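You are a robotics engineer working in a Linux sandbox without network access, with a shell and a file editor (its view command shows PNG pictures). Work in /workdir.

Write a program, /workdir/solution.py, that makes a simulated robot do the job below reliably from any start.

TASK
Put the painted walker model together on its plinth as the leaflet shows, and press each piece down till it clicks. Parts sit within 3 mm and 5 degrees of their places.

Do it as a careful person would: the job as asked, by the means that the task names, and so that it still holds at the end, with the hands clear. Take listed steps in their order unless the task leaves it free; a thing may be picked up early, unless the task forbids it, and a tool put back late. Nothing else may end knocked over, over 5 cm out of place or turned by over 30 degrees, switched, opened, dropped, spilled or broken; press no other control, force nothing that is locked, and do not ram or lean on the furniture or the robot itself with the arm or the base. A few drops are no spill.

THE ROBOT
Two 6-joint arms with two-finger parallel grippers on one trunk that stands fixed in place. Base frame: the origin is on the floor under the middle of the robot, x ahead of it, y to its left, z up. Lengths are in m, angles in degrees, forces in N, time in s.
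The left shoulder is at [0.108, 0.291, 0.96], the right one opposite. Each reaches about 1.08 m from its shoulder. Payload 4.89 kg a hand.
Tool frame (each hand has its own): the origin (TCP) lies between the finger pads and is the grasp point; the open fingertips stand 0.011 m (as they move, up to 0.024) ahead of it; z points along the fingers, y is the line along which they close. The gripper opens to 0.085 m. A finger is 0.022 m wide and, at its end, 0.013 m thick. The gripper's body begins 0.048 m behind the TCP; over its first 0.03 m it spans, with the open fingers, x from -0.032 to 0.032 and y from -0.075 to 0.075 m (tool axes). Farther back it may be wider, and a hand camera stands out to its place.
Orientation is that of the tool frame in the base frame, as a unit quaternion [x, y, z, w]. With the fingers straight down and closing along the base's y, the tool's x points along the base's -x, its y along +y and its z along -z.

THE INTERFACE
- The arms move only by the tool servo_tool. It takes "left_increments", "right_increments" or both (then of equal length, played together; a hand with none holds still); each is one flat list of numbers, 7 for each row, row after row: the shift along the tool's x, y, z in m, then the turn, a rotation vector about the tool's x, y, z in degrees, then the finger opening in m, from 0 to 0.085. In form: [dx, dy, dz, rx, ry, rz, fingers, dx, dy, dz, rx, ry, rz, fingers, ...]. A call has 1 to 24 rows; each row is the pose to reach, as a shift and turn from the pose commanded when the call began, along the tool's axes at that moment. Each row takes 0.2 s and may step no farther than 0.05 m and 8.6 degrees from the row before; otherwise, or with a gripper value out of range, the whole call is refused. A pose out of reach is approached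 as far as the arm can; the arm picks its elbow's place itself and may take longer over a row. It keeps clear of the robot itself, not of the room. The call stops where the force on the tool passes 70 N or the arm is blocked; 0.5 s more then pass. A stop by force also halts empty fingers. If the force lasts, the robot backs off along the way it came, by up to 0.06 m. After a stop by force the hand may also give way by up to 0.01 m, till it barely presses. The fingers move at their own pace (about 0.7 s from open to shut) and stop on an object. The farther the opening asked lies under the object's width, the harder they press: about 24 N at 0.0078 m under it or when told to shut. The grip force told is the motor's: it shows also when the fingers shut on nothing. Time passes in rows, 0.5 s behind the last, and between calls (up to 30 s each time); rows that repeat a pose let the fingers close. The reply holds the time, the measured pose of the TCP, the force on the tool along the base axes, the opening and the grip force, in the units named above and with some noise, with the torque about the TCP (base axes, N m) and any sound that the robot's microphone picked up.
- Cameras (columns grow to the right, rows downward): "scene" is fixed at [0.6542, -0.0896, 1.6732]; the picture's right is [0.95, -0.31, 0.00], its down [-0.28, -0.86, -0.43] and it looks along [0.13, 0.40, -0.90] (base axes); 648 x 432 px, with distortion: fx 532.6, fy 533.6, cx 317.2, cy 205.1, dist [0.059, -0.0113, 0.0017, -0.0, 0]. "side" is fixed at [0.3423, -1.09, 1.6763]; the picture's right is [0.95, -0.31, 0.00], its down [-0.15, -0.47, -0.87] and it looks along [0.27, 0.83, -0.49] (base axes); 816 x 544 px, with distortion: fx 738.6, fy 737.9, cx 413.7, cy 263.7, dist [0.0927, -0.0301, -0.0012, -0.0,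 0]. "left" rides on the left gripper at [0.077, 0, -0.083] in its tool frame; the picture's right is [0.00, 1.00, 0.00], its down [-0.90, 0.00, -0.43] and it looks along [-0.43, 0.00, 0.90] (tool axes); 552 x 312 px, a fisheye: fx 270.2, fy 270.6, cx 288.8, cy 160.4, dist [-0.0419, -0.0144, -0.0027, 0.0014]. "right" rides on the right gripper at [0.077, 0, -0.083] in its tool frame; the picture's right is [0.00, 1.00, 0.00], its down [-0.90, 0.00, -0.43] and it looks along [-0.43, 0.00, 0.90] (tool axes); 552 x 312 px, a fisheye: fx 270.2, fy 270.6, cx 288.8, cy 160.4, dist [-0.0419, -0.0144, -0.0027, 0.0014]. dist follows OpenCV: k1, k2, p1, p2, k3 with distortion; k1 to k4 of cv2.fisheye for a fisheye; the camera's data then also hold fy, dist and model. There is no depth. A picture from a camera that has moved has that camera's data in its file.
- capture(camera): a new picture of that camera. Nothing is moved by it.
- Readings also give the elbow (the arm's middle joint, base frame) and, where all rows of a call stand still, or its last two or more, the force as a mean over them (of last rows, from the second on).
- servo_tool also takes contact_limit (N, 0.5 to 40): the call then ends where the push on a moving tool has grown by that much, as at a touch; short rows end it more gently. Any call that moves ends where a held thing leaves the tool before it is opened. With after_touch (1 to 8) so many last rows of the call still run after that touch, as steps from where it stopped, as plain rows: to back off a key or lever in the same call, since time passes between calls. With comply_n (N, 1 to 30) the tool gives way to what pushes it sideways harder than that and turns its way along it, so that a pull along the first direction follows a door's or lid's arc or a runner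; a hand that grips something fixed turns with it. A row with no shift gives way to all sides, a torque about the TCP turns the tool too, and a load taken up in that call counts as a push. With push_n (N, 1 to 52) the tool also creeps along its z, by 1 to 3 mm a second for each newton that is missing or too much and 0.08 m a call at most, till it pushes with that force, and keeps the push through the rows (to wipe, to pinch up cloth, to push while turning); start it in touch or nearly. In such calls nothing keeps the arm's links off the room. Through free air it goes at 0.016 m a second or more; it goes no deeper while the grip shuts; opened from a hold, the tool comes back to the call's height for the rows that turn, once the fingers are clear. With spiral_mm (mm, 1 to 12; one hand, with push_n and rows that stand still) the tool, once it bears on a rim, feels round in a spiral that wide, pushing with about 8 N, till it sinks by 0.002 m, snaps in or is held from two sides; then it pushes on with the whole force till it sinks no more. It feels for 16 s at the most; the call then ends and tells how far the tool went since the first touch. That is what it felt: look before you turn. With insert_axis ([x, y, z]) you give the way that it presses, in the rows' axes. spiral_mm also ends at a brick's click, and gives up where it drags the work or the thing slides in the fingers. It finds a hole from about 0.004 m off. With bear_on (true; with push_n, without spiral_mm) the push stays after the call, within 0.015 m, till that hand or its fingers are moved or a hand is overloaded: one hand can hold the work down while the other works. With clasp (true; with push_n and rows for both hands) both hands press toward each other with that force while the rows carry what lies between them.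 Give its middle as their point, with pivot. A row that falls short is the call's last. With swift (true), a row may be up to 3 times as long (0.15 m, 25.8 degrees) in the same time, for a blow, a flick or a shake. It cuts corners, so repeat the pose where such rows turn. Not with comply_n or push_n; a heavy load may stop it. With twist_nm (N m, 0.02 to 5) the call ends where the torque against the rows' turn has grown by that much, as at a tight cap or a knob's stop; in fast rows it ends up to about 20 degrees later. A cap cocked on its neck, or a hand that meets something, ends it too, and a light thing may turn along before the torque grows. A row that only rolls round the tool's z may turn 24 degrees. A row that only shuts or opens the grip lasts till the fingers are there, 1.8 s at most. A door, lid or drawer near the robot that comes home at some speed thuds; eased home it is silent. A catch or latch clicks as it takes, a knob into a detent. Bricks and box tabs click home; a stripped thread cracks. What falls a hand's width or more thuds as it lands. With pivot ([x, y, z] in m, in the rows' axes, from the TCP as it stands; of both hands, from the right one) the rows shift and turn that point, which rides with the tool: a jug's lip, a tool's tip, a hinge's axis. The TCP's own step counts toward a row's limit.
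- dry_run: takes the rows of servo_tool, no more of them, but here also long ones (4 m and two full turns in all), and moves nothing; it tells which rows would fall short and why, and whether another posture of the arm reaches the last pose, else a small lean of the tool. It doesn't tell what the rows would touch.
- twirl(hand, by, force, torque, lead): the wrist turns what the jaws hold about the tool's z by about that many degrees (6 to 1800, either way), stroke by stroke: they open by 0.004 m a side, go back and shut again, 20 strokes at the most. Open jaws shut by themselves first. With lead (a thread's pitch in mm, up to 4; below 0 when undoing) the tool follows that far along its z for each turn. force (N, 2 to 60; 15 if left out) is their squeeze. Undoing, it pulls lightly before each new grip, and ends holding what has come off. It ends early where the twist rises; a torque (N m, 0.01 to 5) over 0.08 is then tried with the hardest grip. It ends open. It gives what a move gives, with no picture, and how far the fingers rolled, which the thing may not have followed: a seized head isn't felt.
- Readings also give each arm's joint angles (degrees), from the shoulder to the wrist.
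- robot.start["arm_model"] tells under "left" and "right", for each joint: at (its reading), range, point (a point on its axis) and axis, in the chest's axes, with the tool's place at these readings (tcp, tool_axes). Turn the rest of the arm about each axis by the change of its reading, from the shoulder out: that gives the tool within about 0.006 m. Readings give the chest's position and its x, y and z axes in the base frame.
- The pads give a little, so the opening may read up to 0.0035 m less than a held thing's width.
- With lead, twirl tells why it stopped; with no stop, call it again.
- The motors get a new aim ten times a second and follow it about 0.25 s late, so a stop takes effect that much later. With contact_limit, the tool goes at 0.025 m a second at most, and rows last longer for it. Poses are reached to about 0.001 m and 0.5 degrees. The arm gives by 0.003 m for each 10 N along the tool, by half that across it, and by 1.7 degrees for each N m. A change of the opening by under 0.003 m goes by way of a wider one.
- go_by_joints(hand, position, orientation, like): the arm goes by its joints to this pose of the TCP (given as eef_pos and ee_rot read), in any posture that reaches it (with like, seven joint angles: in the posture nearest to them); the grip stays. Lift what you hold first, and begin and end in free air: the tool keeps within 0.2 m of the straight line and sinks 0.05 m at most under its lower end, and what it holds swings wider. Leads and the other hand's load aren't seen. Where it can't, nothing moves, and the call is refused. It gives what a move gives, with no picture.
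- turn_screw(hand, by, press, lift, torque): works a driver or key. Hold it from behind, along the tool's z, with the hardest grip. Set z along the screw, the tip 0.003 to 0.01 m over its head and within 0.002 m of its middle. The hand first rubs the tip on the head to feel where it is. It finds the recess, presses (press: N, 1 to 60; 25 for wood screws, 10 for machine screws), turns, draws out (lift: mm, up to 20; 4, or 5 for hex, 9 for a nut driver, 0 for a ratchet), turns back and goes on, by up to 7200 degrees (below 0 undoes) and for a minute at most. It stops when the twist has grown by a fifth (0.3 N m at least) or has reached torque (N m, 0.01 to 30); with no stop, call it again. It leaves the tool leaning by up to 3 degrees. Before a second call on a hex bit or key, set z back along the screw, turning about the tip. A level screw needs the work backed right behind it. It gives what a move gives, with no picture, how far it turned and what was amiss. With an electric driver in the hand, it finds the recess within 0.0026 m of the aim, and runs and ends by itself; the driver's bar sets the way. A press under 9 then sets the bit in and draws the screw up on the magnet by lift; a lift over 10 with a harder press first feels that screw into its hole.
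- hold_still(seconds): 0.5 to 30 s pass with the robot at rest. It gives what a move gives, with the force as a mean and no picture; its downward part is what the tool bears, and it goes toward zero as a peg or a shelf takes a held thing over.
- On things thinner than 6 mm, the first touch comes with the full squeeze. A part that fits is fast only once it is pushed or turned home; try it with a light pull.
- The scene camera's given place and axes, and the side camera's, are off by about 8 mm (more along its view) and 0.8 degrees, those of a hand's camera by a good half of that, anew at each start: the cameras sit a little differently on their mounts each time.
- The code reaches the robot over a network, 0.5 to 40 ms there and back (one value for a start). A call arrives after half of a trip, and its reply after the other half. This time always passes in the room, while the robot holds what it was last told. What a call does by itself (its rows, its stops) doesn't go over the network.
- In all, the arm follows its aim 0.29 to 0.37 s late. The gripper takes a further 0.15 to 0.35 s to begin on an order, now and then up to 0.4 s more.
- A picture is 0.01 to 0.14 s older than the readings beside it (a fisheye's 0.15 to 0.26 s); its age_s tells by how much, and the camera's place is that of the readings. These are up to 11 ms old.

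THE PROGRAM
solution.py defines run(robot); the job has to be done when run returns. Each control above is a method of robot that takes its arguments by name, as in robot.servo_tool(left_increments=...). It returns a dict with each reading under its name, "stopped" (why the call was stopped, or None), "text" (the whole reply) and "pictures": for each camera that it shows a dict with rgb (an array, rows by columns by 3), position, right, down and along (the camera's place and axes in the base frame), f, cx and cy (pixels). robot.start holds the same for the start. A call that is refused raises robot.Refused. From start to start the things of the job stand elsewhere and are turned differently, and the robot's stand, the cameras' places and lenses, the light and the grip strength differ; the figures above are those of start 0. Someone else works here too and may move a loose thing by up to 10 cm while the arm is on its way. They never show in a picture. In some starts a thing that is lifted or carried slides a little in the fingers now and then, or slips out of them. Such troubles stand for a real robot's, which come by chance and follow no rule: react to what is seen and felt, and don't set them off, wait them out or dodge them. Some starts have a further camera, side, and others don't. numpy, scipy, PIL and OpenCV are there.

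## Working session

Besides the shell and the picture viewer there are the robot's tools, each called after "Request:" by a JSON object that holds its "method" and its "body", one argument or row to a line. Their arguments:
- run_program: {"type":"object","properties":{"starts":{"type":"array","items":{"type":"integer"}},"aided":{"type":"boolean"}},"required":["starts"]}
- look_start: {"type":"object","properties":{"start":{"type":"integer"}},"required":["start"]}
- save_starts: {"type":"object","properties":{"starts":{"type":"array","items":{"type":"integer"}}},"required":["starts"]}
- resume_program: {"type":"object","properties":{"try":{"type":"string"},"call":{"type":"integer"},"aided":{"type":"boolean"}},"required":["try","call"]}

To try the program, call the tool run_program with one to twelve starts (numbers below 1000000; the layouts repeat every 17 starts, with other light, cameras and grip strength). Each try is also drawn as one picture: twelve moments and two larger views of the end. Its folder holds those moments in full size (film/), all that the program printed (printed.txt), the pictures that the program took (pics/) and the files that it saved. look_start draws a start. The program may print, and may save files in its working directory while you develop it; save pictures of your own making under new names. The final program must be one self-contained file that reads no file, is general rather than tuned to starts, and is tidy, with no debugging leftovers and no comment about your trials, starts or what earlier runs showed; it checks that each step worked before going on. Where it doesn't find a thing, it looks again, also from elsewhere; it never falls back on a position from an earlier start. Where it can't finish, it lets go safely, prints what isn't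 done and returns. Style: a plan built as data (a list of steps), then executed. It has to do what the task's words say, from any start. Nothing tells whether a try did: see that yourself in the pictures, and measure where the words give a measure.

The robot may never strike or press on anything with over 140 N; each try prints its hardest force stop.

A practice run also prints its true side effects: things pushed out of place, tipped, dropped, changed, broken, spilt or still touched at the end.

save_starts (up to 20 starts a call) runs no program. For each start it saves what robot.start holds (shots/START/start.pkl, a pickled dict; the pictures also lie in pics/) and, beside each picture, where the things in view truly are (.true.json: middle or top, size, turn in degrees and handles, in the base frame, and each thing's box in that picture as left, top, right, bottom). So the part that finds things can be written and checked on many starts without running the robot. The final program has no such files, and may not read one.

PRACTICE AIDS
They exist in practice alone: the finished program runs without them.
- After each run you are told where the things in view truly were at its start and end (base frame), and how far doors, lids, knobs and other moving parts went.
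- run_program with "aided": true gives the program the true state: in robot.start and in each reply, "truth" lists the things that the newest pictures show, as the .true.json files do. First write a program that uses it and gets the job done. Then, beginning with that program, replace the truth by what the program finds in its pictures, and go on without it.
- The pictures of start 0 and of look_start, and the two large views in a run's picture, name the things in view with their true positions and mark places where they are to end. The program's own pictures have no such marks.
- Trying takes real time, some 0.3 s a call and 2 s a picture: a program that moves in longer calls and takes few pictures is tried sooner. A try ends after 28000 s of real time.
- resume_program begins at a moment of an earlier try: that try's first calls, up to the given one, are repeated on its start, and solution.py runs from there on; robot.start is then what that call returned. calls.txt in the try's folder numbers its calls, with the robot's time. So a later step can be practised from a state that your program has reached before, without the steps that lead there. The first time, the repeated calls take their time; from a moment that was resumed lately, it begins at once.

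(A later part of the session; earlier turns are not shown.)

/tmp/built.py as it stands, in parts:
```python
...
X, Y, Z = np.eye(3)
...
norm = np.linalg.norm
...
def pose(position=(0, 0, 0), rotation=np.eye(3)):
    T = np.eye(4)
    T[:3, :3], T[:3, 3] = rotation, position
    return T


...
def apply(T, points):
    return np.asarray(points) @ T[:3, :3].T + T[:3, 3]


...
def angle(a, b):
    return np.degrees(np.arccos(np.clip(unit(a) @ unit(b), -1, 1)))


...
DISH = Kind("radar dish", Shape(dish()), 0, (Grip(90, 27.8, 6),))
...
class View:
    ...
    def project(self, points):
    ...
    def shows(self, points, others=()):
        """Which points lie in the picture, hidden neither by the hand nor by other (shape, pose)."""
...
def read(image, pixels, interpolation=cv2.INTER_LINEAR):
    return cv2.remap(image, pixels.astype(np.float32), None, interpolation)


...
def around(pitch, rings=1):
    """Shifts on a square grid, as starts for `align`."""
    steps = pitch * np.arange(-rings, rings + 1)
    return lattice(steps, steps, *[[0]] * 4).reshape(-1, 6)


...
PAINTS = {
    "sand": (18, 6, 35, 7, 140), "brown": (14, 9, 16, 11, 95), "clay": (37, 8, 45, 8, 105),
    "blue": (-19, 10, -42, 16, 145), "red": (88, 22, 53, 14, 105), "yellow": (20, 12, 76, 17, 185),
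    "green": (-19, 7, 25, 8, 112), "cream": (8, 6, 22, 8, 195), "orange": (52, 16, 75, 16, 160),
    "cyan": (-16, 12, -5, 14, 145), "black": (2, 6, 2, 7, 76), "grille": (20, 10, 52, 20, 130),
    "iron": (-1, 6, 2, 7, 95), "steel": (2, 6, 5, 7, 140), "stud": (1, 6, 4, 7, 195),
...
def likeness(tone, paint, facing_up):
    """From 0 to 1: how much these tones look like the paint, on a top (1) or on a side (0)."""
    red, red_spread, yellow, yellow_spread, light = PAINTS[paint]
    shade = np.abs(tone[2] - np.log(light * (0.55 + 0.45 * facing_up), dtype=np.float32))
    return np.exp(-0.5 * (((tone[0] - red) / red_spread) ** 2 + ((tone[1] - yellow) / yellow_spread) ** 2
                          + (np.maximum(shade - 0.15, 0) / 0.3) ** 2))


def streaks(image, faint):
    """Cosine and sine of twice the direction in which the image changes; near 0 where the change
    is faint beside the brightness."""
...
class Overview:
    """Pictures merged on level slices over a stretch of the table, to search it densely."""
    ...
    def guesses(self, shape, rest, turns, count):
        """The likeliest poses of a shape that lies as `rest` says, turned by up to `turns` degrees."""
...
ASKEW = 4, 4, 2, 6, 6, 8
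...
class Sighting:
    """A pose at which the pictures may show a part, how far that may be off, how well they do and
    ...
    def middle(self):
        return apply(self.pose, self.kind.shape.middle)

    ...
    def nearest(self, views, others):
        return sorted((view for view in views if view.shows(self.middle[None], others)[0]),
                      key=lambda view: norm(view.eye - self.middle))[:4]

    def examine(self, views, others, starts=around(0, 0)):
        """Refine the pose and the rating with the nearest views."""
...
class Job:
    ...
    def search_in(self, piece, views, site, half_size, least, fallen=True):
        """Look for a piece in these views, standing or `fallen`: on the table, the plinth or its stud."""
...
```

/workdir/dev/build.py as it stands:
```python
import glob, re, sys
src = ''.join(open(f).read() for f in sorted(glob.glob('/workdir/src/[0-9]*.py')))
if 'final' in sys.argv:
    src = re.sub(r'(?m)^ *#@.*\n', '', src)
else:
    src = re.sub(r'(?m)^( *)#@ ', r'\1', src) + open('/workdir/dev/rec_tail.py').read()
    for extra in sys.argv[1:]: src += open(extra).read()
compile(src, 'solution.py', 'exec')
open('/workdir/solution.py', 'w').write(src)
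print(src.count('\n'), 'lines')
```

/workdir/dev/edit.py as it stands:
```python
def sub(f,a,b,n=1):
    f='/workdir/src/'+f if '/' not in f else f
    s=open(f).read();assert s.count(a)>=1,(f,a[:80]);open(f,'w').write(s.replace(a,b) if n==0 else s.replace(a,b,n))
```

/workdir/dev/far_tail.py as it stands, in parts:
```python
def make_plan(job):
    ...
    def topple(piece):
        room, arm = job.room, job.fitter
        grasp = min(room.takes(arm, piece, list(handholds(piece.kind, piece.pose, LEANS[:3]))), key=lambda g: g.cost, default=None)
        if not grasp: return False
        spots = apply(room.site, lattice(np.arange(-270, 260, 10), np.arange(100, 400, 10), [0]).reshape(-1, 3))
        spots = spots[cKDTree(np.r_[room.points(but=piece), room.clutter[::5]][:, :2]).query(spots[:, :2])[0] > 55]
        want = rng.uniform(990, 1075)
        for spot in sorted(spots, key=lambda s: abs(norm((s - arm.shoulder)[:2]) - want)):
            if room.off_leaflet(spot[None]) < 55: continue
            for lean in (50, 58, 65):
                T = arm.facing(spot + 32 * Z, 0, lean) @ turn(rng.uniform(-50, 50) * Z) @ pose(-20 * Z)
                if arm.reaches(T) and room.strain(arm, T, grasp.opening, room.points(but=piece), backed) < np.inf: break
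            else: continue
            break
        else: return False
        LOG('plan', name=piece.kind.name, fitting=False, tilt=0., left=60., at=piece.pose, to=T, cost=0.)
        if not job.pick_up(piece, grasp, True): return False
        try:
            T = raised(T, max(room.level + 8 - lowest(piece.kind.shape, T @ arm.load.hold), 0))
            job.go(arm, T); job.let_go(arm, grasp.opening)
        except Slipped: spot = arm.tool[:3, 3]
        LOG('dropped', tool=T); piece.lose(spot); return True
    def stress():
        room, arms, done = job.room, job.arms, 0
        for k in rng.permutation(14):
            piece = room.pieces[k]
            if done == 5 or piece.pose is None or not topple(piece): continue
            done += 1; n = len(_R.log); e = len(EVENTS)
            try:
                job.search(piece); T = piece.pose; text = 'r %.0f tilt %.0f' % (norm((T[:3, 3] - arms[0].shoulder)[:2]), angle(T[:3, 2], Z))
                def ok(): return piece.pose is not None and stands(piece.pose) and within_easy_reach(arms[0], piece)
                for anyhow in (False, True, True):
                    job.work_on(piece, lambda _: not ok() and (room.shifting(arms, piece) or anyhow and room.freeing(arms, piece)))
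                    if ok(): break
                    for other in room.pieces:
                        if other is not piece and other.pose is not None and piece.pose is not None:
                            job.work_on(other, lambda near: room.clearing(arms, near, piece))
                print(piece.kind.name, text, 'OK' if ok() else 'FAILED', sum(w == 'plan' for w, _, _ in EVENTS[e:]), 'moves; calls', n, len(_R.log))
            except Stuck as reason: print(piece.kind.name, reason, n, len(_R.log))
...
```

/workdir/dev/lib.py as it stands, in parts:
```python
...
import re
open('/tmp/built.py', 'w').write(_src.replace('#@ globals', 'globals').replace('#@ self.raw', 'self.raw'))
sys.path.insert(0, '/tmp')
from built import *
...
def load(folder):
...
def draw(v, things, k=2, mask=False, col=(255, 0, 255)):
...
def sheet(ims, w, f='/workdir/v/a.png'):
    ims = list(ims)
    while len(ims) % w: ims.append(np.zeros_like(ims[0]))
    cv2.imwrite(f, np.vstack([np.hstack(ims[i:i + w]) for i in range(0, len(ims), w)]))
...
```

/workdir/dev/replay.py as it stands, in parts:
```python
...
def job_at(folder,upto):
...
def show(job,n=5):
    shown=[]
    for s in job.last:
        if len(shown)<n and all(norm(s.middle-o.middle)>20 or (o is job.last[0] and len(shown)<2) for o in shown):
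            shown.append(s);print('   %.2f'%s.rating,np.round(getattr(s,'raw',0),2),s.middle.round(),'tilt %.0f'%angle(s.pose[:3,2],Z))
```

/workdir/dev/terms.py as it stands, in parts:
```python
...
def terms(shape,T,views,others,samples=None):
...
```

```bash
cd /workdir/dev; export OMP_NUM_THREADS=1 OPENBLAS_NUM_THREADS=1; cat > t_glow2.py <<'EOF'
import pickle,sys,numpy as np
for mode in('search','survey'):
    try: A,B=(pickle.load(open('glow_%s_%s.pkl'%(mode,v),'rb')) for v in sys.argv[1:3])
    except FileNotFoundError: continue
    n=min(len(A),len(B));a,b=(np.array([r[3:] for r in X[:n]]) for X in(A,B))
    print(mode,n,'mean true/wrong pose/false',a.mean(0).round(3),b.mean(0).round(3),'false>.34:',(a[:,2]>.34).sum(),(b[:,2]>.34).sum())
    for r,x,y in zip(A,a,b):
        if min(x[0],y[0])<.42 or min(x[0]-x[1:].max(),y[0]-y[1:].max())<(.04 if mode=='search' else .08): print('  ',*r[:3],x.round(2),y.round(2))
EOF
python3 t_glow2.py 0_0 18_6; cat /tmp/g0.txt /tmp/g1.txt
```

```text
search 53 mean true/wrong pose/false [0.619 0.45  0.065] [0.667 0.485 0.069] false>.34: 0 0
   028_start12/72 hip block 0 [0.47 0.44 0.05] [0.56 0.48 0.05]
   028_start12/116 cockpit 85 [0.49 0.48 0.08] [0.56 0.51 0.08]
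   028_start12/267 red dome 0 [0.76 0.72 0.  ] [0.83 0.79 0.  ]
   028_start13/102 red dome 0 [0.8  0.77 0.  ] [0.86 0.82 0.  ]
   028_start13/326 engine 0 [0.78 0.77 0.  ] [0.81 0.79 0.  ]
   028_start4/320 engine 91 [0.64 0.63 0.15] [0.66 0.65 0.1 ]
   028_start7/120 signal pod 142 [0.34 0.22 0.12] [0.59 0.44 0.12]
   028_start7/369 red dome 0 [0.68 0.75 0.  ] [0.74 0.81 0.  ]
   028_start9/130 cockpit 0 [0.   0.42 0.2 ] [0.   0.47 0.14]
   028_start9/161 exhaust pipe 90 [0.43 0.44 0.18] [0.52 0.5  0.18]
   028_start9/207 signal pod 0 [0.65 0.66 0.18] [0.77 0.72 0.1 ]
   028_start9/235 engine 0 [0.66 0.64 0.28] [0.76 0.74 0.24]
   025_start1024/310 red dome 0 [0.77 0.76 0.03] [0.85 0.83 0.03]
   022_start1012/152 engine 0 [0.76 0.77 0.1 ] [0.78 0.81 0.1 ]
   022_start1012/180 engine 0 [0.77 0.78 0.05] [0.79 0.81 0.05]
   022_start1014/162 engine 0 [0.66 0.65 0.05] [0.73 0.73 0.05]
   022_start1016/343 yellow dome 0 [0.6  0.66 0.02] [0.71 0.79 0.02]
survey 46 mean true/wrong pose/false [0.635 0.042 0.113] [0.683 0.041 0.134] false>.34: 4 6
```

```bash
cd /workdir/dev; export OMP_NUM_THREADS=1 OPENBLAS_NUM_THREADS=1; python3 - <<'EOF'
from edit import sub
sub('60_find.py','''    """From 0 to 1: how much these tones look like the paint, on a top (1) or on a side (0)."""
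    red, red_spread, yellow, yellow_spread, light = PAINTS[paint]
    shade = np.abs(tone[2] - np.log(light * (0.55 + 0.45 * facing_up), dtype=np.float32))
    return np.exp(-0.5 * (((tone[0] - red) / red_spread) ** 2 + ((tone[1] - yellow) / yellow_spread) ** 2
                          + (np.maximum(shade - 0.15, 0) / 0.3) ** 2))
''','''    """From 0 to 1: how much these tones look like the paint, on a top (1) or on a side (0).
    A side is darker, and may take a warm glow from a wooden table."""
    red, red_spread, yellow, yellow_spread, light = PAINTS[paint]
    redder, yellower = tone[0] - red, tone[1] - yellow
    glow = np.clip(0.4 * redder + 0.8 * yellower, 0, np.float32(18 - 12 * facing_up ** 2))
    shade = np.abs(tone[2] - np.log(light * (0.55 + 0.45 * facing_up), dtype=np.float32))
    return np.exp(-0.5 * (((redder - glow / 2) / red_spread) ** 2 + ((yellower - glow) / yellow_spread) ** 2
                          + (np.maximum(shade - 0.15, 0) / 0.3) ** 2))
''')
EOF
sed -i "s#open('/tmp/built.py', 'w')#os.makedirs('/tmp/b%d' % os.getpid(), exist_ok=True); open('/tmp/b%d/built.py' % os.getpid(), 'w')#; s#sys.path.insert(0, '/tmp')#sys.path.insert(0, '/tmp/b%d' % os.getpid())#" lib.py
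cat > t_dish7.py <<'EOF'
from replay import *
from terms import terms
job,cur,views=job_at('028_start7',245);cur.pose=None;T=pickle.load(open('wood.pkl','rb'))[1];V=views(234,246)
ov=Overview(V,pose((1016,434,741)),(150,150));g=sorted(((sc,U) for r in DISH.falls for sc,U in ov.guesses(DISH.shape,r,360,24)),key=lambda g:-g[0])
print([(n,round(float(sc),3),round(angle(U[:3,2],T[:3,2]))) for n,(sc,U) in enumerate(g) if norm(apply(U,DISH.shape.middle)-apply(T,DISH.shape.middle))<12],g[0][0])
job.search_in(cur,V,pose((1016,434,741)),(150,150),9);show(job)
for W in(V,views(234,261)):
    s=Sighting(DISH,T,ASKEW).examine(W,[],around(2));print(s.rating,angle(s.pose[:3,2],Z),s.middle,terms(DISH.shape,s.pose,s.nearest(W,[]),[]))
ims=[]
for v in views(234,261):
    u=v.project(s.middle)
    if v.shows(s.middle[None])[0]: ims.append(cv2.getRectSubPix(draw(v,[(DISH.shape,s.pose)],4),(300,300),tuple(map(float,4*u))))
sheet(ims,5)
EOF
timeout 500 python3 t_dish7.py
```

```text
[(2, 0.209, 5), (7, 0.191, 128), (17, 0.17, 134), (28, 0.159, 101), (41, 0.145, 125), (49, 0.134, 89), (51, 0.123, 115), (55, 0.1, 112), (57, 0.1, 37), (63, 0.093, 77), (71, 0.085, 60)] 0.2655348
   0.59 [0.59 0.  ] [1005.  444.  750.] tilt 67
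   0.59 [0.59 0.  ] [1005.  444.  750.] tilt 66
   0.18 [0.18 0.  ] [958. 304. 749.] tilt 159
   0.17 [0.17 0.07] [1092.  457.  750.] tilt 158
   0.03 [0.05 0.09] [900. 344. 753.] tilt 0
0.589218586207147 66.48670334792727 [1005.28  443.99  750.38] (np.float64(0.5136010781654535), np.float64(0.6759692630943184), {'steel': np.float64(0.731684041776468), 'brass': np.float64(0.43308447174472653), 'iron': np.float64(0.6183055731297666)})
0.6053880967970401 68.21970846745178 [1004.55  444.24  751.14] (np.float64(0.6562652598475844), np.float64(0.5584552012225357), {'steel': np.float64(0.5103477362426201), 'brass': np.float64(0.32270431385790627), 'iron': np.float64(0.6721003221164744)})
```

View /workdir/v/a.png

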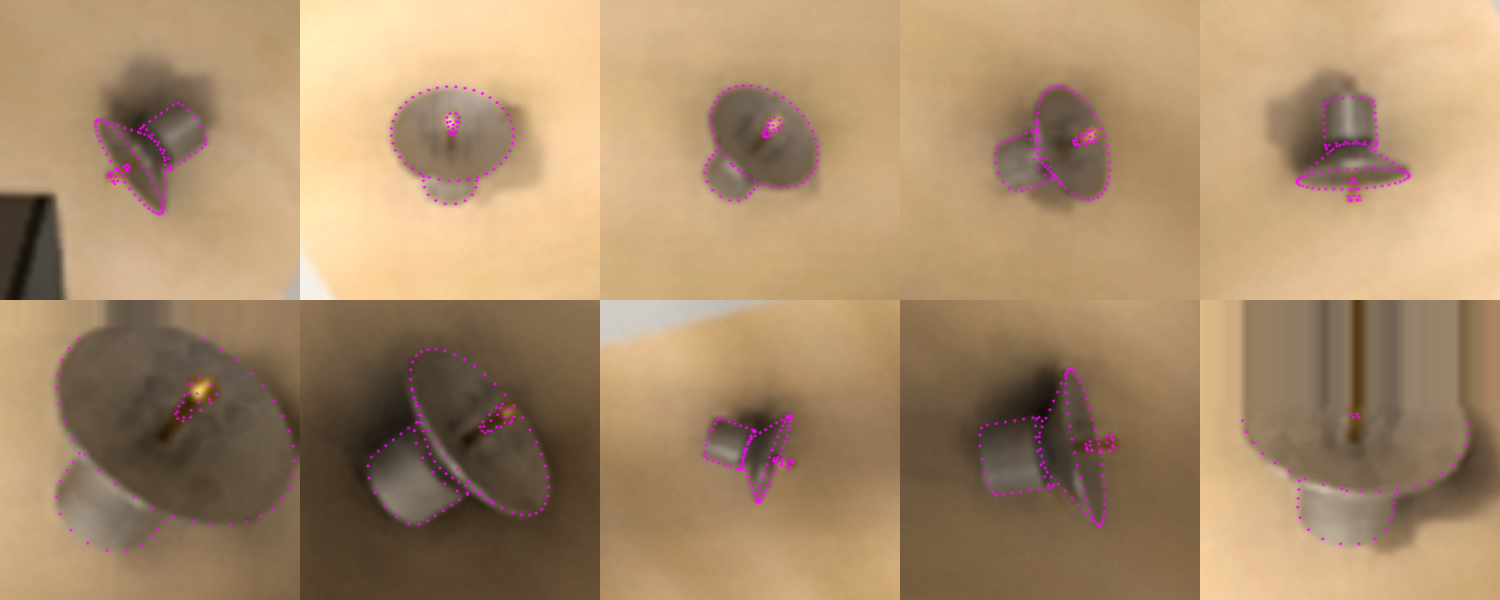

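```bash
for i in $(seq 1 56); do [ -f /tmp/bash_jobs.1000/ab273f81113b/rc ] && break; sleep 10; done; cd /workdir/dev; python3 t_glow2.py 0_0 18_6 | sed -n '/^survey/,$p'; cat /tmp/g0.txt /tmp/g1.txt
```

```text
survey 176 mean true/wrong pose/false [0.624 0.052 0.122] [0.669 0.047 0.132] false>.34: 20 21
```

```bash
kill -- -$(cat /tmp/bash_jobs.1000/ab273f81113b/pid) 2>/dev/null; pkill -f t_glow.py; cd /workdir/dev; python3 - <<'EOF'
s=open('far_tail.py').read()
s=s.replace("np.arange(-270, 260, 10), np.arange(100, 400, 10)","np.arange(-320, -270, 10), np.arange(50, 400, 10)").replace("rng.uniform(990, 1075)","rng.uniform(820, 1040)")
s=s.replace("for lean in (50, 58, 65):","for lean in (65, 58, 50):").replace("spot + 32 * Z","spot + 45 * Z").replace("done == 5","done == 6")
s=s.replace("for k in rng.permutation(14):","for k in [*rng.permutation([2, 4, 5, 12, 13])[:3], *rng.permutation([0, 1, 3, 6, 8, 9, 10, 11])]:")
open('wood_tail.py','w').write(s)
EOF
python3 build.py wood_tail.py; rm -rf /workdir/runs/00[2-7]* /workdir/runs/026_start103[023678] /workdir/runs/026_start1040; df -h /workdir | tail -1
```

```text
1927 lines
/dev/vda        252G  4.0G   78G   5% /
```

Request:
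{"method": "run_program", "body": {
  "starts": [7,13,21,29,0,10],
  "aided": true
}}

```text
start 7: the program ran to its end; ended at 1730 s after 543 calls; force stops 0; side effects: none; picture: runs/029_start7/film.png
truly, at the start (base frame, m): walker plinth middle [0.812, 0.175, 0.763], turned -90.0 degrees; red leg middle [0.894, 0.434, 0.772], turned -172.0 degrees; yellow leg middle [1.053, -0.021, 0.772], turned -85.0 degrees; hip block middle [0.808, 0.311, 0.752], turned 93.0 degrees; green torso middle [1.007, 0.173, 0.762], turned -18.0 degrees; cream cockpit middle [0.942, 0.384, 0.756], turned -137.0 degrees; black engine middle [0.757, 0.046, 0.756], turned 128.0 degrees; copper exhaust pipe middle [0.794, -0.042, 0.759], turned -102.0 degrees; copper exhaust pipe middle [0.862, -0.055, 0.759], turned 12.0 degrees; drill arm middle [0.948, 0.273, 0.769], turned -3.0 degrees; red shoulder dome middle [0.823, 0.038, 0.748], turned 0.0 degrees; claw arm middle [0.997, 0.046, 0.769], turned -27.0 degrees; yellow shoulder dome middle [0.878, -0.01, 0.748], turned -93.0 degrees; white signal pod middle [0.744, -0.023, 0.751], turned -152.0 degrees; radar dish middle [0.786, 0.39, 0.75], turned -177.0 degrees; red thumb nut middle [0.472, 0.675, 0.824], turned 0.0 degrees
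truly, at the end (base frame, m): walker plinth middle [0.812, 0.176, 0.763], turned -90.0 degrees; red leg middle [0.923, 0.156, 0.772], turned -60.0 degrees; yellow leg middle [1.053, -0.021, 0.772], turned -85.0 degrees; hip block middle [0.802, 0.32, 0.752], turned -60.0 degrees; green torso middle [1.007, 0.173, 0.762], turned -18.0 degrees; cream cockpit middle [0.942, 0.384, 0.756], turned -137.0 degrees; black engine middle [0.752, 0.046, 0.756], turned 126.0 degrees; copper exhaust pipe middle [0.794, -0.042, 0.759], turned -102.0 degrees; copper exhaust pipe middle [0.862, -0.055, 0.759], turned 12.0 degrees; drill arm middle [0.937, 0.245, 0.769], turned 90.0 degrees; red shoulder dome middle [0.877, 0.047, 0.748], turned 177.0 degrees; claw arm middle [0.997, 0.046, 0.769], turned -27.0 degrees; yellow shoulder dome middle [0.878, -0.01, 0.748], turned -93.0 degrees; white signal pod middle [0.818, 0.395, 0.751], turned -89.0 degrees; radar dish middle [0.876, 0.335, 0.75], turned 151.0 degrees; cork holder middle [0.399, 0.675, 0.868], turned -1.0 degrees
radar dish r 893 tilt 71 OK 1 moves; calls 51 91
signal pod r 1010 tilt 143 OK 4 moves; calls 104 223
hip block r 999 tilt 0 OK 1 moves; calls 234 270
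red dome r 873 tilt 171 OK 5 moves; calls 283 453
drill arm r 985 tilt 93 OK 1 moves; calls 464 503
red leg r 988 tilt 99 OK 1 moves; calls 514 542

start 13: the program ran to its end; ended at 212 s after 59 calls; force stops 0; side effects: none; picture: runs/029_start13/film.png
truly, at the start (base frame, m): walker plinth middle [0.769, -0.309, 0.763], turned -135.0 degrees; red leg middle [0.999, -0.157, 0.772], turned -131.0 degrees; yellow leg middle [0.783, -0.554, 0.772], turned 63.0 degrees; hip block middle [0.943, -0.122, 0.752], turned 62.0 degrees; green torso middle [0.904, -0.36, 0.762], turned 112.0 degrees; cream cockpit middle [1.077, -0.261, 0.756], turned 39.0 degrees; black engine middle [0.619, -0.354, 0.756], turned 37.0 degrees; copper exhaust pipe middle [0.796, -0.493, 0.759], turned -125.0 degrees; copper exhaust pipe middle [0.723, -0.536, 0.759], turned 154.0 degrees; drill arm middle [0.976, -0.273, 0.769], turned 76.0 degrees; red shoulder dome middle [0.866, -0.249, 0.748], turned 108.0 degrees; claw arm middle [0.889, -0.509, 0.769], turned 81.0 degrees; yellow shoulder dome middle [0.837, -0.428, 0.748], turned -47.0 degrees; white signal pod middle [0.669, -0.42, 0.751], turned 138.0 degrees; radar dish middle [0.848, -0.181, 0.75], turned 28.0 degrees; round battlement middle [0.557, -0.472, 0.749], turned -135.0 degrees
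truly, at the end (base frame, m): walker plinth middle [0.769, -0.309, 0.763], turned -135.0 degrees; red leg middle [0.999, -0.157, 0.772], turned -131.0 degrees; yellow leg middle [0.783, -0.554, 0.772], turned 63.0 degrees; hip block middle [0.943, -0.122, 0.752], turned 62.0 degrees; green torso middle [0.904, -0.36, 0.762], turned 112.0 degrees; cream cockpit middle [1.077, -0.261, 0.756], turned 39.0 degrees; black engine middle [0.619, -0.354, 0.756], turned 37.0 degrees; copper exhaust pipe middle [0.796, -0.493, 0.759], turned -125.0 degrees; copper exhaust pipe middle [0.723, -0.536, 0.759], turned 154.0 degrees; drill arm middle [0.976, -0.273, 0.769], turned 76.0 degrees; red shoulder dome middle [0.866, -0.249, 0.748], turned 108.0 degrees; claw arm middle [0.889, -0.509, 0.769], turned 81.0 degrees; yellow shoulder dome middle [0.837, -0.428, 0.748], turned -47.0 degrees; white signal pod middle [0.669, -0.42, 0.751], turned 138.0 degrees; radar dish middle [1.107, -0.149, 0.75], turned -133.0 degrees; portcullis middle [0.545, -0.565, 0.767], turned -135.0 degrees
radar dish r 1082 tilt 179 FAILED 0 moves; calls 45 58

start 21: the program ran to its end; ended at 1268 s after 429 calls; force stops 1, the hardest at 70 N; side effects: none; picture: runs/029_start21/film.png
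truly, at the start (base frame, m): walker plinth middle [0.799, 0.179, 0.763], turned -83.0 degrees; red leg middle [1.05, 0.266, 0.772], turned 152.0 degrees; yellow leg middle [0.945, -0.03, 0.772], turned 33.0 degrees; hip block middle [0.811, 0.366, 0.752], turned -41.0 degrees; green torso middle [0.937, 0.172, 0.762], turned 19.0 degrees; cream cockpit middle [0.753, 0.444, 0.756], turned 0.0 degrees; black engine middle [0.798, 0.041, 0.756], turned -168.0 degrees; copper exhaust pipe middle [0.864, 0.067, 0.759], turned -27.0 degrees; copper exhaust pipe middle [1.072, 0.218, 0.759], turned -33.0 degrees; drill arm middle [0.93, 0.314, 0.769], turned 141.0 degrees; red shoulder dome middle [0.943, 0.44, 0.748], turned 171.0 degrees; claw arm middle [0.928, 0.064, 0.769], turned -175.0 degrees; yellow shoulder dome middle [0.823, -0.022, 0.748], turned -133.0 degrees; white signal pod middle [0.766, -0.009, 0.751], turned -21.0 degrees; radar dish middle [0.742, 0.307, 0.75], turned -91.0 degrees; round battlement middle [0.778, -0.09, 0.749], turned -90.0 degrees
truly, at the end (base frame, m): walker plinth middle [0.799, 0.179, 0.763], turned -83.0 degrees; red leg middle [1.05, 0.266, 0.772], turned 152.0 degrees; yellow leg middle [0.945, -0.03, 0.772], turned 33.0 degrees; hip block middle [0.811, 0.366, 0.752], turned -41.0 degrees; green torso middle [0.937, 0.172, 0.762], turned 19.0 degrees; cream cockpit middle [0.753, 0.444, 0.756], turned 0.0 degrees; black engine middle [0.782, 0.309, 0.756], turned -150.0 degrees; copper exhaust pipe middle [1.011, 0.486, 0.759], turned -30.0 degrees; copper exhaust pipe middle [1.072, 0.218, 0.759], turned -33.0 degrees; drill arm middle [0.93, 0.314, 0.769], turned 141.0 degrees; red shoulder dome middle [0.923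, 0.482, 0.748], turned 130.0 degrees; claw arm middle [0.821, 0.431, 0.769], turned 120.0 degrees; yellow shoulder dome middle [0.823, -0.022, 0.748], turned -133.0 degrees; white signal pod middle [0.883, 0.404, 0.751], turned 0.0 degrees; radar dish middle [0.936, -0.091, 0.75], turned -89.0 degrees; red thumb nut middle [0.472, 0.675, 0.824], turned 0.0 degrees
signal pod r 1037 tilt 88 OK 2 moves; calls 47 115
radar dish the radar dish was not found 125 281
engine r 905 tilt 90 OK 1 moves; calls 293 339
exhaust pipe r 953 tilt 0 OK 0 moves; calls 351 362
claw arm r 850 tilt 93 OK 1 moves; calls 374 400
red dome r 865 tilt 0 OK 0 moves; calls 410 429

start 29: the program ran to its end; ended at 1169 s after 398 calls; force stops 0; side effects: none; picture: runs/029_start29/film.png
truly, at the start (base frame, m): walker plinth middle [0.794, 0.177, 0.763], turned -88.0 degrees; red leg middle [0.884, 0.483, 0.772], turned 99.0 degrees; yellow leg middle [1.044, 0.033, 0.772], turned 31.0 degrees; hip block middle [0.808, 0.367, 0.752], turned -179.0 degrees; green torso middle [0.933, 0.179, 0.762], turned -90.0 degrees; cream cockpit middle [0.903, 0.107, 0.756], turned 13.0 degrees; black engine middle [0.762, 0.058, 0.756], turned -15.0 degrees; copper exhaust pipe middle [0.956, 0.273, 0.759], turned 58.0 degrees; copper exhaust pipe middle [0.802, 0.01, 0.759], turned 16.0 degrees; drill arm middle [1.023, 0.19, 0.769], turned -178.0 degrees; red shoulder dome middle [0.763, 0.32, 0.748], turned -75.0 degrees; claw arm middle [0.881, 0.006, 0.769], turned 27.0 degrees; yellow shoulder dome middle [0.743, -0.03, 0.748], turned 55.0 degrees; white signal pod middle [0.984, -0.011, 0.751], turned -15.0 degrees; radar dish middle [0.913, 0.346, 0.75], turned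 -143.0 degrees; round battlement middle [0.778, -0.09, 0.749], turned -90.0 degrees
truly, at the end (base frame, m): walker plinth middle [0.794, 0.177, 0.763], turned -88.0 degrees; red leg middle [0.824, 0.306, 0.772], turned -180.0 degrees; yellow leg middle [1.044, 0.033, 0.772], turned 31.0 degrees; hip block middle [0.808, 0.367, 0.752], turned -179.0 degrees; green torso middle [0.919, 0.193, 0.762], turned 30.0 degrees; cream cockpit middle [0.962, 0.059, 0.756], turned 16.0 degrees; black engine middle [0.879, 0.417, 0.756], turned -89.0 degrees; copper exhaust pipe middle [0.849, 0.054, 0.759], turned 173.0 degrees; copper exhaust pipe middle [0.802, 0.01, 0.759], turned 16.0 degrees; drill arm middle [1.023, 0.19, 0.769], turned -178.0 degrees; red shoulder dome middle [0.868, 0.336, 0.748], turned 27.0 degrees; claw arm middle [0.9, 0.282, 0.769], turned -120.0 degrees; yellow shoulder dome middle [0.743, -0.03, 0.748], turned 55.0 degrees; white signal pod middle [0.984, -0.011, 0.751], turned -15.0 degrees; radar dish middle [0.913, 0.346, 0.75], turned -143.0 degrees; spray turntable middle [0.4, 0.675, 0.843], turned 0.0 degrees
engine r 923 tilt 91 OK 1 moves; calls 48 76
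claw arm r 986 tilt 66 OK 1 moves; calls 95 123
red leg r 977 tilt 99 OK 1 moves; calls 135 163
torso r 982 tilt 0 OK 1 moves; calls 178 203
exhaust pipe r 951 tilt 90 OK 1 moves; calls 213 272
red dome r 914 tilt 178 OK 3 moves; calls 283 397

start 0: the program ran to its end; ended at 828 s after 264 calls; force stops 0; side effects: none; picture: runs/029_start0/film.png
truly, at the start (base frame, m): walker plinth middle [0.717, 0.225, 0.763], turned -89.0 degrees; red leg middle [0.669, 0.335, 0.772], turned -179.0 degrees; yellow leg middle [0.692, 0.042, 0.772], turned -37.0 degrees; hip block middle [0.968, 0.401, 0.752], turned -32.0 degrees; green torso middle [0.941, 0.23, 0.762], turned -62.0 degrees; cream cockpit middle [0.769, 0.352, 0.756], turned -165.0 degrees; black engine middle [0.88, 0.043, 0.756], turned 163.0 degrees; copper exhaust pipe middle [0.795, 0.075, 0.759], turned 160.0 degrees; copper exhaust pipe middle [0.905, 0.144, 0.759], turned -112.0 degrees; drill arm middle [0.874, 0.483, 0.769], turned 127.0 degrees; red shoulder dome middle [0.83, 0.371, 0.748], turned -166.0 degrees; claw arm middle [0.838, 0.174, 0.769], turned -31.0 degrees; yellow shoulder dome middle [0.788, 0.01, 0.748], turned 114.0 degrees; white signal pod middle [0.849, 0.293, 0.751], turned -62.0 degrees; radar dish middle [0.73, 0.446, 0.75], turned -137.0 degrees; round battlement middle [0.678, -0.04, 0.749], turned -90.0 degrees
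truly, at the end (base frame, m): walker plinth middle [0.717, 0.225, 0.763], turned -89.0 degrees; red leg middle [0.881, 0.551, 0.772], turned 54.0 degrees; yellow leg middle [0.692, 0.042, 0.772], turned -37.0 degrees; hip block middle [0.945, 0.328, 0.752], turned 180.0 degrees; green torso middle [0.969, 0.552, 0.762], turned -80.0 degrees; cream cockpit middle [0.748, 0.369, 0.756], turned 60.0 degrees; black engine middle [0.897, 0.386, 0.756], turned 0.0 degrees; copper exhaust pipe middle [0.795, 0.075, 0.759], turned 160.0 degrees; copper exhaust pipe middle [0.905, 0.144, 0.759], turned -112.0 degrees; drill arm middle [0.874, 0.483, 0.769], turned 127.0 degrees; red shoulder dome middle [0.83, 0.371, 0.748], turned -166.0 degrees; claw arm middle [0.844, 0.235, 0.769], turned -26.0 degrees; yellow shoulder dome middle [0.85, 0.6, 0.748], turned -127.0 degrees; white signal pod middle [0.849, 0.293, 0.751], turned -62.0 degrees; radar dish middle [0.73, 0.446, 0.75], turned -137.0 degrees; cork holder middle [0.3, 0.725, 0.868], turned 0.0 degrees
hip block r 868 tilt 90 OK 1 moves; calls 46 91
cockpit r 884 tilt 92 OK 1 moves; calls 103 137
engine r 898 tilt 91 OK 1 moves; calls 150 176
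torso r 918 tilt 0 OK 0 moves; calls 188 199
red leg r 829 tilt 0 OK 0 moves; calls 212 223
yellow dome r 811 tilt 0 OK 0 moves; calls 244 264

start 10: the program ran to its end; ended at 953 s after 317 calls; force stops 0; side effects: none; picture: runs/029_start10/film.png
truly, at the start (base frame, m): walker plinth middle [0.704, 0.214, 0.763], turned -91.0 degrees; red leg middle [0.948, 0.341, 0.772], turned 75.0 degrees; yellow leg middle [0.672, 0.078, 0.772], turned 140.0 degrees; hip block middle [0.758, 0.389, 0.752], turned 172.0 degrees; green torso middle [0.84, 0.175, 0.762], turned -81.0 degrees; cream cockpit middle [0.836, 0.477, 0.756], turned 79.0 degrees; black engine middle [0.824, -0.019, 0.756], turned -166.0 degrees; copper exhaust pipe middle [0.959, 0.118, 0.759], turned -33.0 degrees; copper exhaust pipe middle [0.963, 0.186, 0.759], turned 48.0 degrees; drill arm middle [0.825, 0.319, 0.769], turned -92.0 degrees; red shoulder dome middle [0.916, 0.067, 0.748], turned -162.0 degrees; claw arm middle [0.93, -0.008, 0.769], turned -18.0 degrees; yellow shoulder dome middle [0.848, 0.053, 0.748], turned 48.0 degrees; white signal pod middle [0.723, 0.02, 0.751], turned 49.0 degrees; radar dish middle [0.751, 0.33, 0.75], turned 113.0 degrees; round battlement middle [0.678, -0.09, 0.749], turned -90.0 degrees
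truly, at the end (base frame, m): walker plinth middle [0.704, 0.214, 0.763], turned -91.0 degrees; red leg middle [0.948, 0.341, 0.772], turned 75.0 degrees; yellow leg middle [0.672, 0.078, 0.772], turned 140.0 degrees; hip block middle [0.758, 0.389, 0.752], turned 172.0 degrees; green torso middle [0.974, 0.542, 0.762], turned -20.0 degrees; cream cockpit middle [0.845, 0.418, 0.756], turned -179.0 degrees; black engine middle [0.884, 0.582, 0.756], turned -132.0 degrees; copper exhaust pipe middle [0.814, 0.254, 0.759], turned -112.0 degrees; copper exhaust pipe middle [0.963, 0.186, 0.759], turned 48.0 degrees; drill arm middle [0.825, 0.319, 0.769], turned -92.0 degrees; red shoulder dome middle [0.916, 0.067, 0.748], turned -162.0 degrees; claw arm middle [0.919, 0.267, 0.769], turned -119.0 degrees; yellow shoulder dome middle [0.848, 0.053, 0.748], turned 48.0 degrees; white signal pod middle [0.768, 0.073, 0.751], turned -180.0 degrees; radar dish middle [0.751, 0.33, 0.75], turned 113.0 degrees; extractor grille middle [0.3, 0.675, 0.827], turned 0.0 degrees
cockpit r 805 tilt 91 OK 1 moves; calls 54 88
signal pod r 886 tilt 92 OK 1 moves; calls 99 133
engine r 839 tilt 0 OK 0 moves; calls 146 196
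claw arm r 921 tilt 66 OK 1 moves; calls 208 234
exhaust pipe r 844 tilt 91 OK 1 moves; calls 246 293
torso r 922 tilt 0 OK 0 moves; calls 305 316
```

```bash
cd /workdir; ls; ls dev | head -100; wc -l src/*; ls -d */ | head
```

```text
dev
pics
runs
shots
solution.py
src
start0
v
base.py
build.py
cache_011_start0.pkl
cache_011_start11.pkl
cache_011_start13.pkl
cache_011_start2.pkl
cache_012_start21.pkl
cache_012_start22.pkl
cache_012_start24.pkl
cache_012_start25.pkl
cache_012_start26.pkl
cache_012_start27.pkl
cache_012_start29.pkl
cache_012_start30.pkl
cache_013_start29.pkl
cache_013_start34.pkl
cache_013_start35.pkl
cache_013_start36.pkl
cache_013_start37.pkl
cache_013_start45.pkl
cache_013_start48.pkl
cache_013_start49.pkl
cache_013_start50.pkl
calib.py
cam.py
cock1050.pkl
crop_at.py
crops.py
data.py
dome_tail.py
drop_tail.py
edit.py
ev.py
far_tail.py
final_021.py
final_026.py
final_027.py
find.pkl
fitm.py
fitted.json
fix11.npy
fix16.npy
forget_tail.py
geo.py
glow_search_0_0.pkl
glow_search_18_6.pkl
glow_survey_0_0.pkl
glow_survey_18_6.pkl
holds.pkl
holds2.pkl
hov.py
j1001.py
leaf.py
leaflets.pkl
lib.py
memwatch.sh
mkresume.py
models.py
odd.py
pics.py
rec_tail.py
recal_011_start0.pkl
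recal_011_start11.pkl
recal_011_start13.pkl
recal_011_start2.pkl
recal_012_start21.pkl
recal_012_start22.pkl
recal_012_start24.pkl
recal_012_start25.pkl
recal_012_start26.pkl
recal_012_start27.pkl
recal_012_start29.pkl
recal_012_start30.pkl
recal_013_start29.pkl
recal_013_start34.pkl
recal_013_start35.pkl
recal_013_start36.pkl
recal_013_start37.pkl
recal_013_start45.pkl
recal_013_start48.pkl
recal_013_start49.pkl
recal_013_start50.pkl
replay.py
resume_tail.py
src_011
src_012
src_013
src_016
src_017
src_021
src_025
src_027
state.py
survey_fit.pkl
t_1001.py
t_27.py
t_7.py
t_area.py
t_b.py
t_bal.py
   67 src/10_math.py
  143 src/20_shape.py
   82 src/30_parts.py
   84 src/35_kit.py
   33 src/40_hand.py
  229 src/50_view.py
  242 src/60_find.py
  146 src/70_arm.py
  327 src/80_room.py
  502 src/90_job.py
 1855 total
dev/
pics/
runs/
shots/
src/
start0/
v/
```

```bash
cd /workdir; cat dev/ev.py; ls tries 2>/dev/null | tail -8; find . -maxdepth 2 -name "029_start21*"
```

```text
from lib import *
def rel(A,B):
    t=untwist(inv(A)@B);return '['+' '.join('%.1f'%v for v in t[:3])+' |'+' '.join('%.1f'%v for v in t[3:])+']'
def f3(v): return '('+' '.join('%.1f'%x for x in v)+')'
def lines(folder):
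    E=pickle.load(open(folder+'/events.pkl','rb'));P=np.eye(4)
    for w,i,d in E:
        if w in('calibrated','model','refound'):P=d['plinth']
        inP=lambda T,U:f3(P[:3,:3].T@(T-U)[:3,3])
        if w=='plinth': s='%.2f rough %s'%(d['rating'],rel(d['pose'],d['rough']))
        elif w=='calibrated': s='%s %s %s %s'%(d['side'],d['correction'],d['plinth'][:3,3],d['balance'])
        elif w=='found': s='%s %.2f at %s tilt %.0f %s'%(d['name'],d['rating'],f3(d['pose'][:3,3]),angle(d['pose'][:3,2],Z),['%.2f@%.0f'%(r,norm((T-d['pose'])[:3,3])) for r,T in d['rivals'][1:]])
        elif w=='pregrasp': s='%s %s r %.2f/%.2f cost %.1f open %.0f lean %.0f %s'%(d['name'],rel(d['was'],d['pose']),d['rating'],d['expected'],d['cost'],d['opening'],angle(d['take'][:3,2],-Z),d['side'])
        elif w=='neighbour': s='%s %s r %.2f/%.2f'%(d['name'],rel(d['was'],d['pose']),d['rating'],d['expected'])
        elif w=='closed': s='w %.1f/%.1f %s F%s'%(d['width'],d['expected'],rel(d['take'],d['tool']),f3(d['force']))
        elif w=='inhand': s=rel(inv(d['planned']),inv(d['hold']))
        elif w=='hover': s='hold d%s turn%s r %.2f w %.1f'%(f3((d['hold']-d['before'])[:3,3]),f3(untwist(d['hold']@inv(d['before']))[3:]),d['rating'],d['width'])
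        elif w in('model','refound'): s='%s r %.2f'%(rel(d['was'],d['plinth']),d['rating'])
        elif w=='above': s='%s nudge %s'%(inP(d['tool'],d['leave']),d['nudge'])
        elif w in('touch','press'): s='%s F%s w%.1f %s'%(inP(d['tool'],d['leave']),f3(P[:3,:3].T@d['force']),d['width'],d['sounds'])
        elif w=='fitted': s='%s %s r %.2f'%(d['name'],rel(d['goal'],d['seen']),d['rating'])
        else: s=' '.join('%s=%s'%(k,f3(v) if getattr(v,'shape',0)==(3,) else f3(v[:3,3]) if getattr(v,'shape',0)==(4,4) else '%.1f'%v if isinstance(v,float) else v) for k,v in d.items() if k!='cpu')
        yield i,w,d,s
def show(folder,only=None,lo=0,hi=1e9):
    for i,w,d,s in lines(folder):
        if (not only or w in only) and lo<=i<=hi: print(i,w,s)
if __name__=='__main__':
    a=sys.argv;show('/workdir/runs/'+a[1],a[2].split(',') if len(a)>2 and a[2] else None,*map(int,a[3:]))
./runs/029_start21
```

```bash
cd /workdir/dev; export OMP_NUM_THREADS=1 OPENBLAS_NUM_THREADS=1; cat wood_tail.py; ls ../runs/029_start21; cat ../runs/029_start21/printed.txt | tail -30; python3 - <<'E'
import pickle
L=pickle.load(open('/workdir/runs/029_start21/log.pkl','rb'))
print(type(L),len(L))
for i,e in enumerate(L):
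    r=e if isinstance(e,dict) else e[-1]
    s=str(e)
    if 'stopped' in s and "'stopped': None" not in s:
        import re
        print(i, re.findall(r"'stopped': [^,]*",s))
E
```

```text
def make_plan(job):
    rng = np.random.default_rng()
    def topple(piece):
        room, arm = job.room, job.fitter
        grasp = min(room.takes(arm, piece, list(handholds(piece.kind, piece.pose, LEANS[:3]))), key=lambda g: g.cost, default=None)
        if not grasp: return False
        spots = apply(room.site, lattice(np.arange(-320, -270, 10), np.arange(50, 400, 10), [0]).reshape(-1, 3))
        spots = spots[cKDTree(np.r_[room.points(but=piece), room.clutter[::5]][:, :2]).query(spots[:, :2])[0] > 55]
        want = rng.uniform(820, 1040)
        for spot in sorted(spots, key=lambda s: abs(norm((s - arm.shoulder)[:2]) - want)):
            if room.off_leaflet(spot[None]) < 55: continue
            for lean in (65, 58, 50):
                T = arm.facing(spot + 45 * Z, 0, lean) @ turn(rng.uniform(-50, 50) * Z) @ pose(-20 * Z)
                if arm.reaches(T) and room.strain(arm, T, grasp.opening, room.points(but=piece), backed) < np.inf: break
            else: continue
            break
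        else: return False
        LOG('plan', name=piece.kind.name, fitting=False, tilt=0., left=60., at=piece.pose, to=T, cost=0.)
        if not job.pick_up(piece, grasp, True): return False
        try:
            T = raised(T, max(room.level + 8 - lowest(piece.kind.shape, T @ arm.load.hold), 0))
            job.go(arm, T); job.let_go(arm, grasp.opening)
        except Slipped: spot = arm.tool[:3, 3]
        LOG('dropped', tool=T); piece.lose(spot); return True
    def stress():
        room, arms, done = job.room, job.arms, 0
        for k in [*rng.permutation([2, 4, 5, 12, 13])[:3], *rng.permutation([0, 1, 3, 6, 8, 9, 10, 11])]:
            piece = room.pieces[k]
            if done == 6 or piece.pose is None or not topple(piece): continue
            done += 1; n = len(_R.log); e = len(EVENTS)
            try:
                job.search(piece); T = piece.pose; text = 'r %.0f tilt %.0f' % (norm((T[:3, 3] - arms[0].shoulder)[:2]), angle(T[:3, 2], Z))
                def ok(): return piece.pose is not None and stands(piece.pose) and within_easy_reach(arms[0], piece)
                for anyhow in (False, True, True):
                    job.work_on(piece, lambda _: not ok() and (room.shifting(arms, piece) or anyhow and room.freeing(arms, piece)))
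                    if ok(): break
                    for other in room.pieces:
                        if other is not piece and other.pose is not None and piece.pose is not None:
                            job.work_on(other, lambda near: room.clearing(arms, near, piece))
                print(piece.kind.name, text, 'OK' if ok() else 'FAILED', sum(w == 'plan' for w, _, _ in EVENTS[e:]), 'moves; calls', n, len(_R.log))
            except Stuck as reason: print(piece.kind.name, reason, n, len(_R.log))
    return [Step("a", job.find_plinth), Step("b", job.find_parts), Step("c", stress)]
calls.txt
events.pkl
film
film.png
log.pkl
pics
printed.txt
solution.py
signal pod r 1037 tilt 88 OK 2 moves; calls 47 115
radar dish the radar dish was not found 125 281
engine r 905 tilt 90 OK 1 moves; calls 293 339
exhaust pipe r 953 tilt 0 OK 0 moves; calls 351 362
claw arm r 850 tilt 93 OK 1 moves; calls 374 400
red dome r 865 tilt 0 OK 0 moves; calls 410 429
<class 'list'> 430
110 ['\'stopped\': "stopped in row 9 (left hand): the force on the tool changed by as much as was asked; the commanded pose now lies on the row\'s line']
144 ["'stopped': 'stopped in row 2 (left hand): the force on the tool passed its limit at 70 N (the readings are from after the stop); the commanded pose is now the measured one'"]
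395 ['\'stopped\': "stopped in row 9 (left hand): the force on the tool changed by as much as was asked; the commanded pose now lies on the row\'s line']
```

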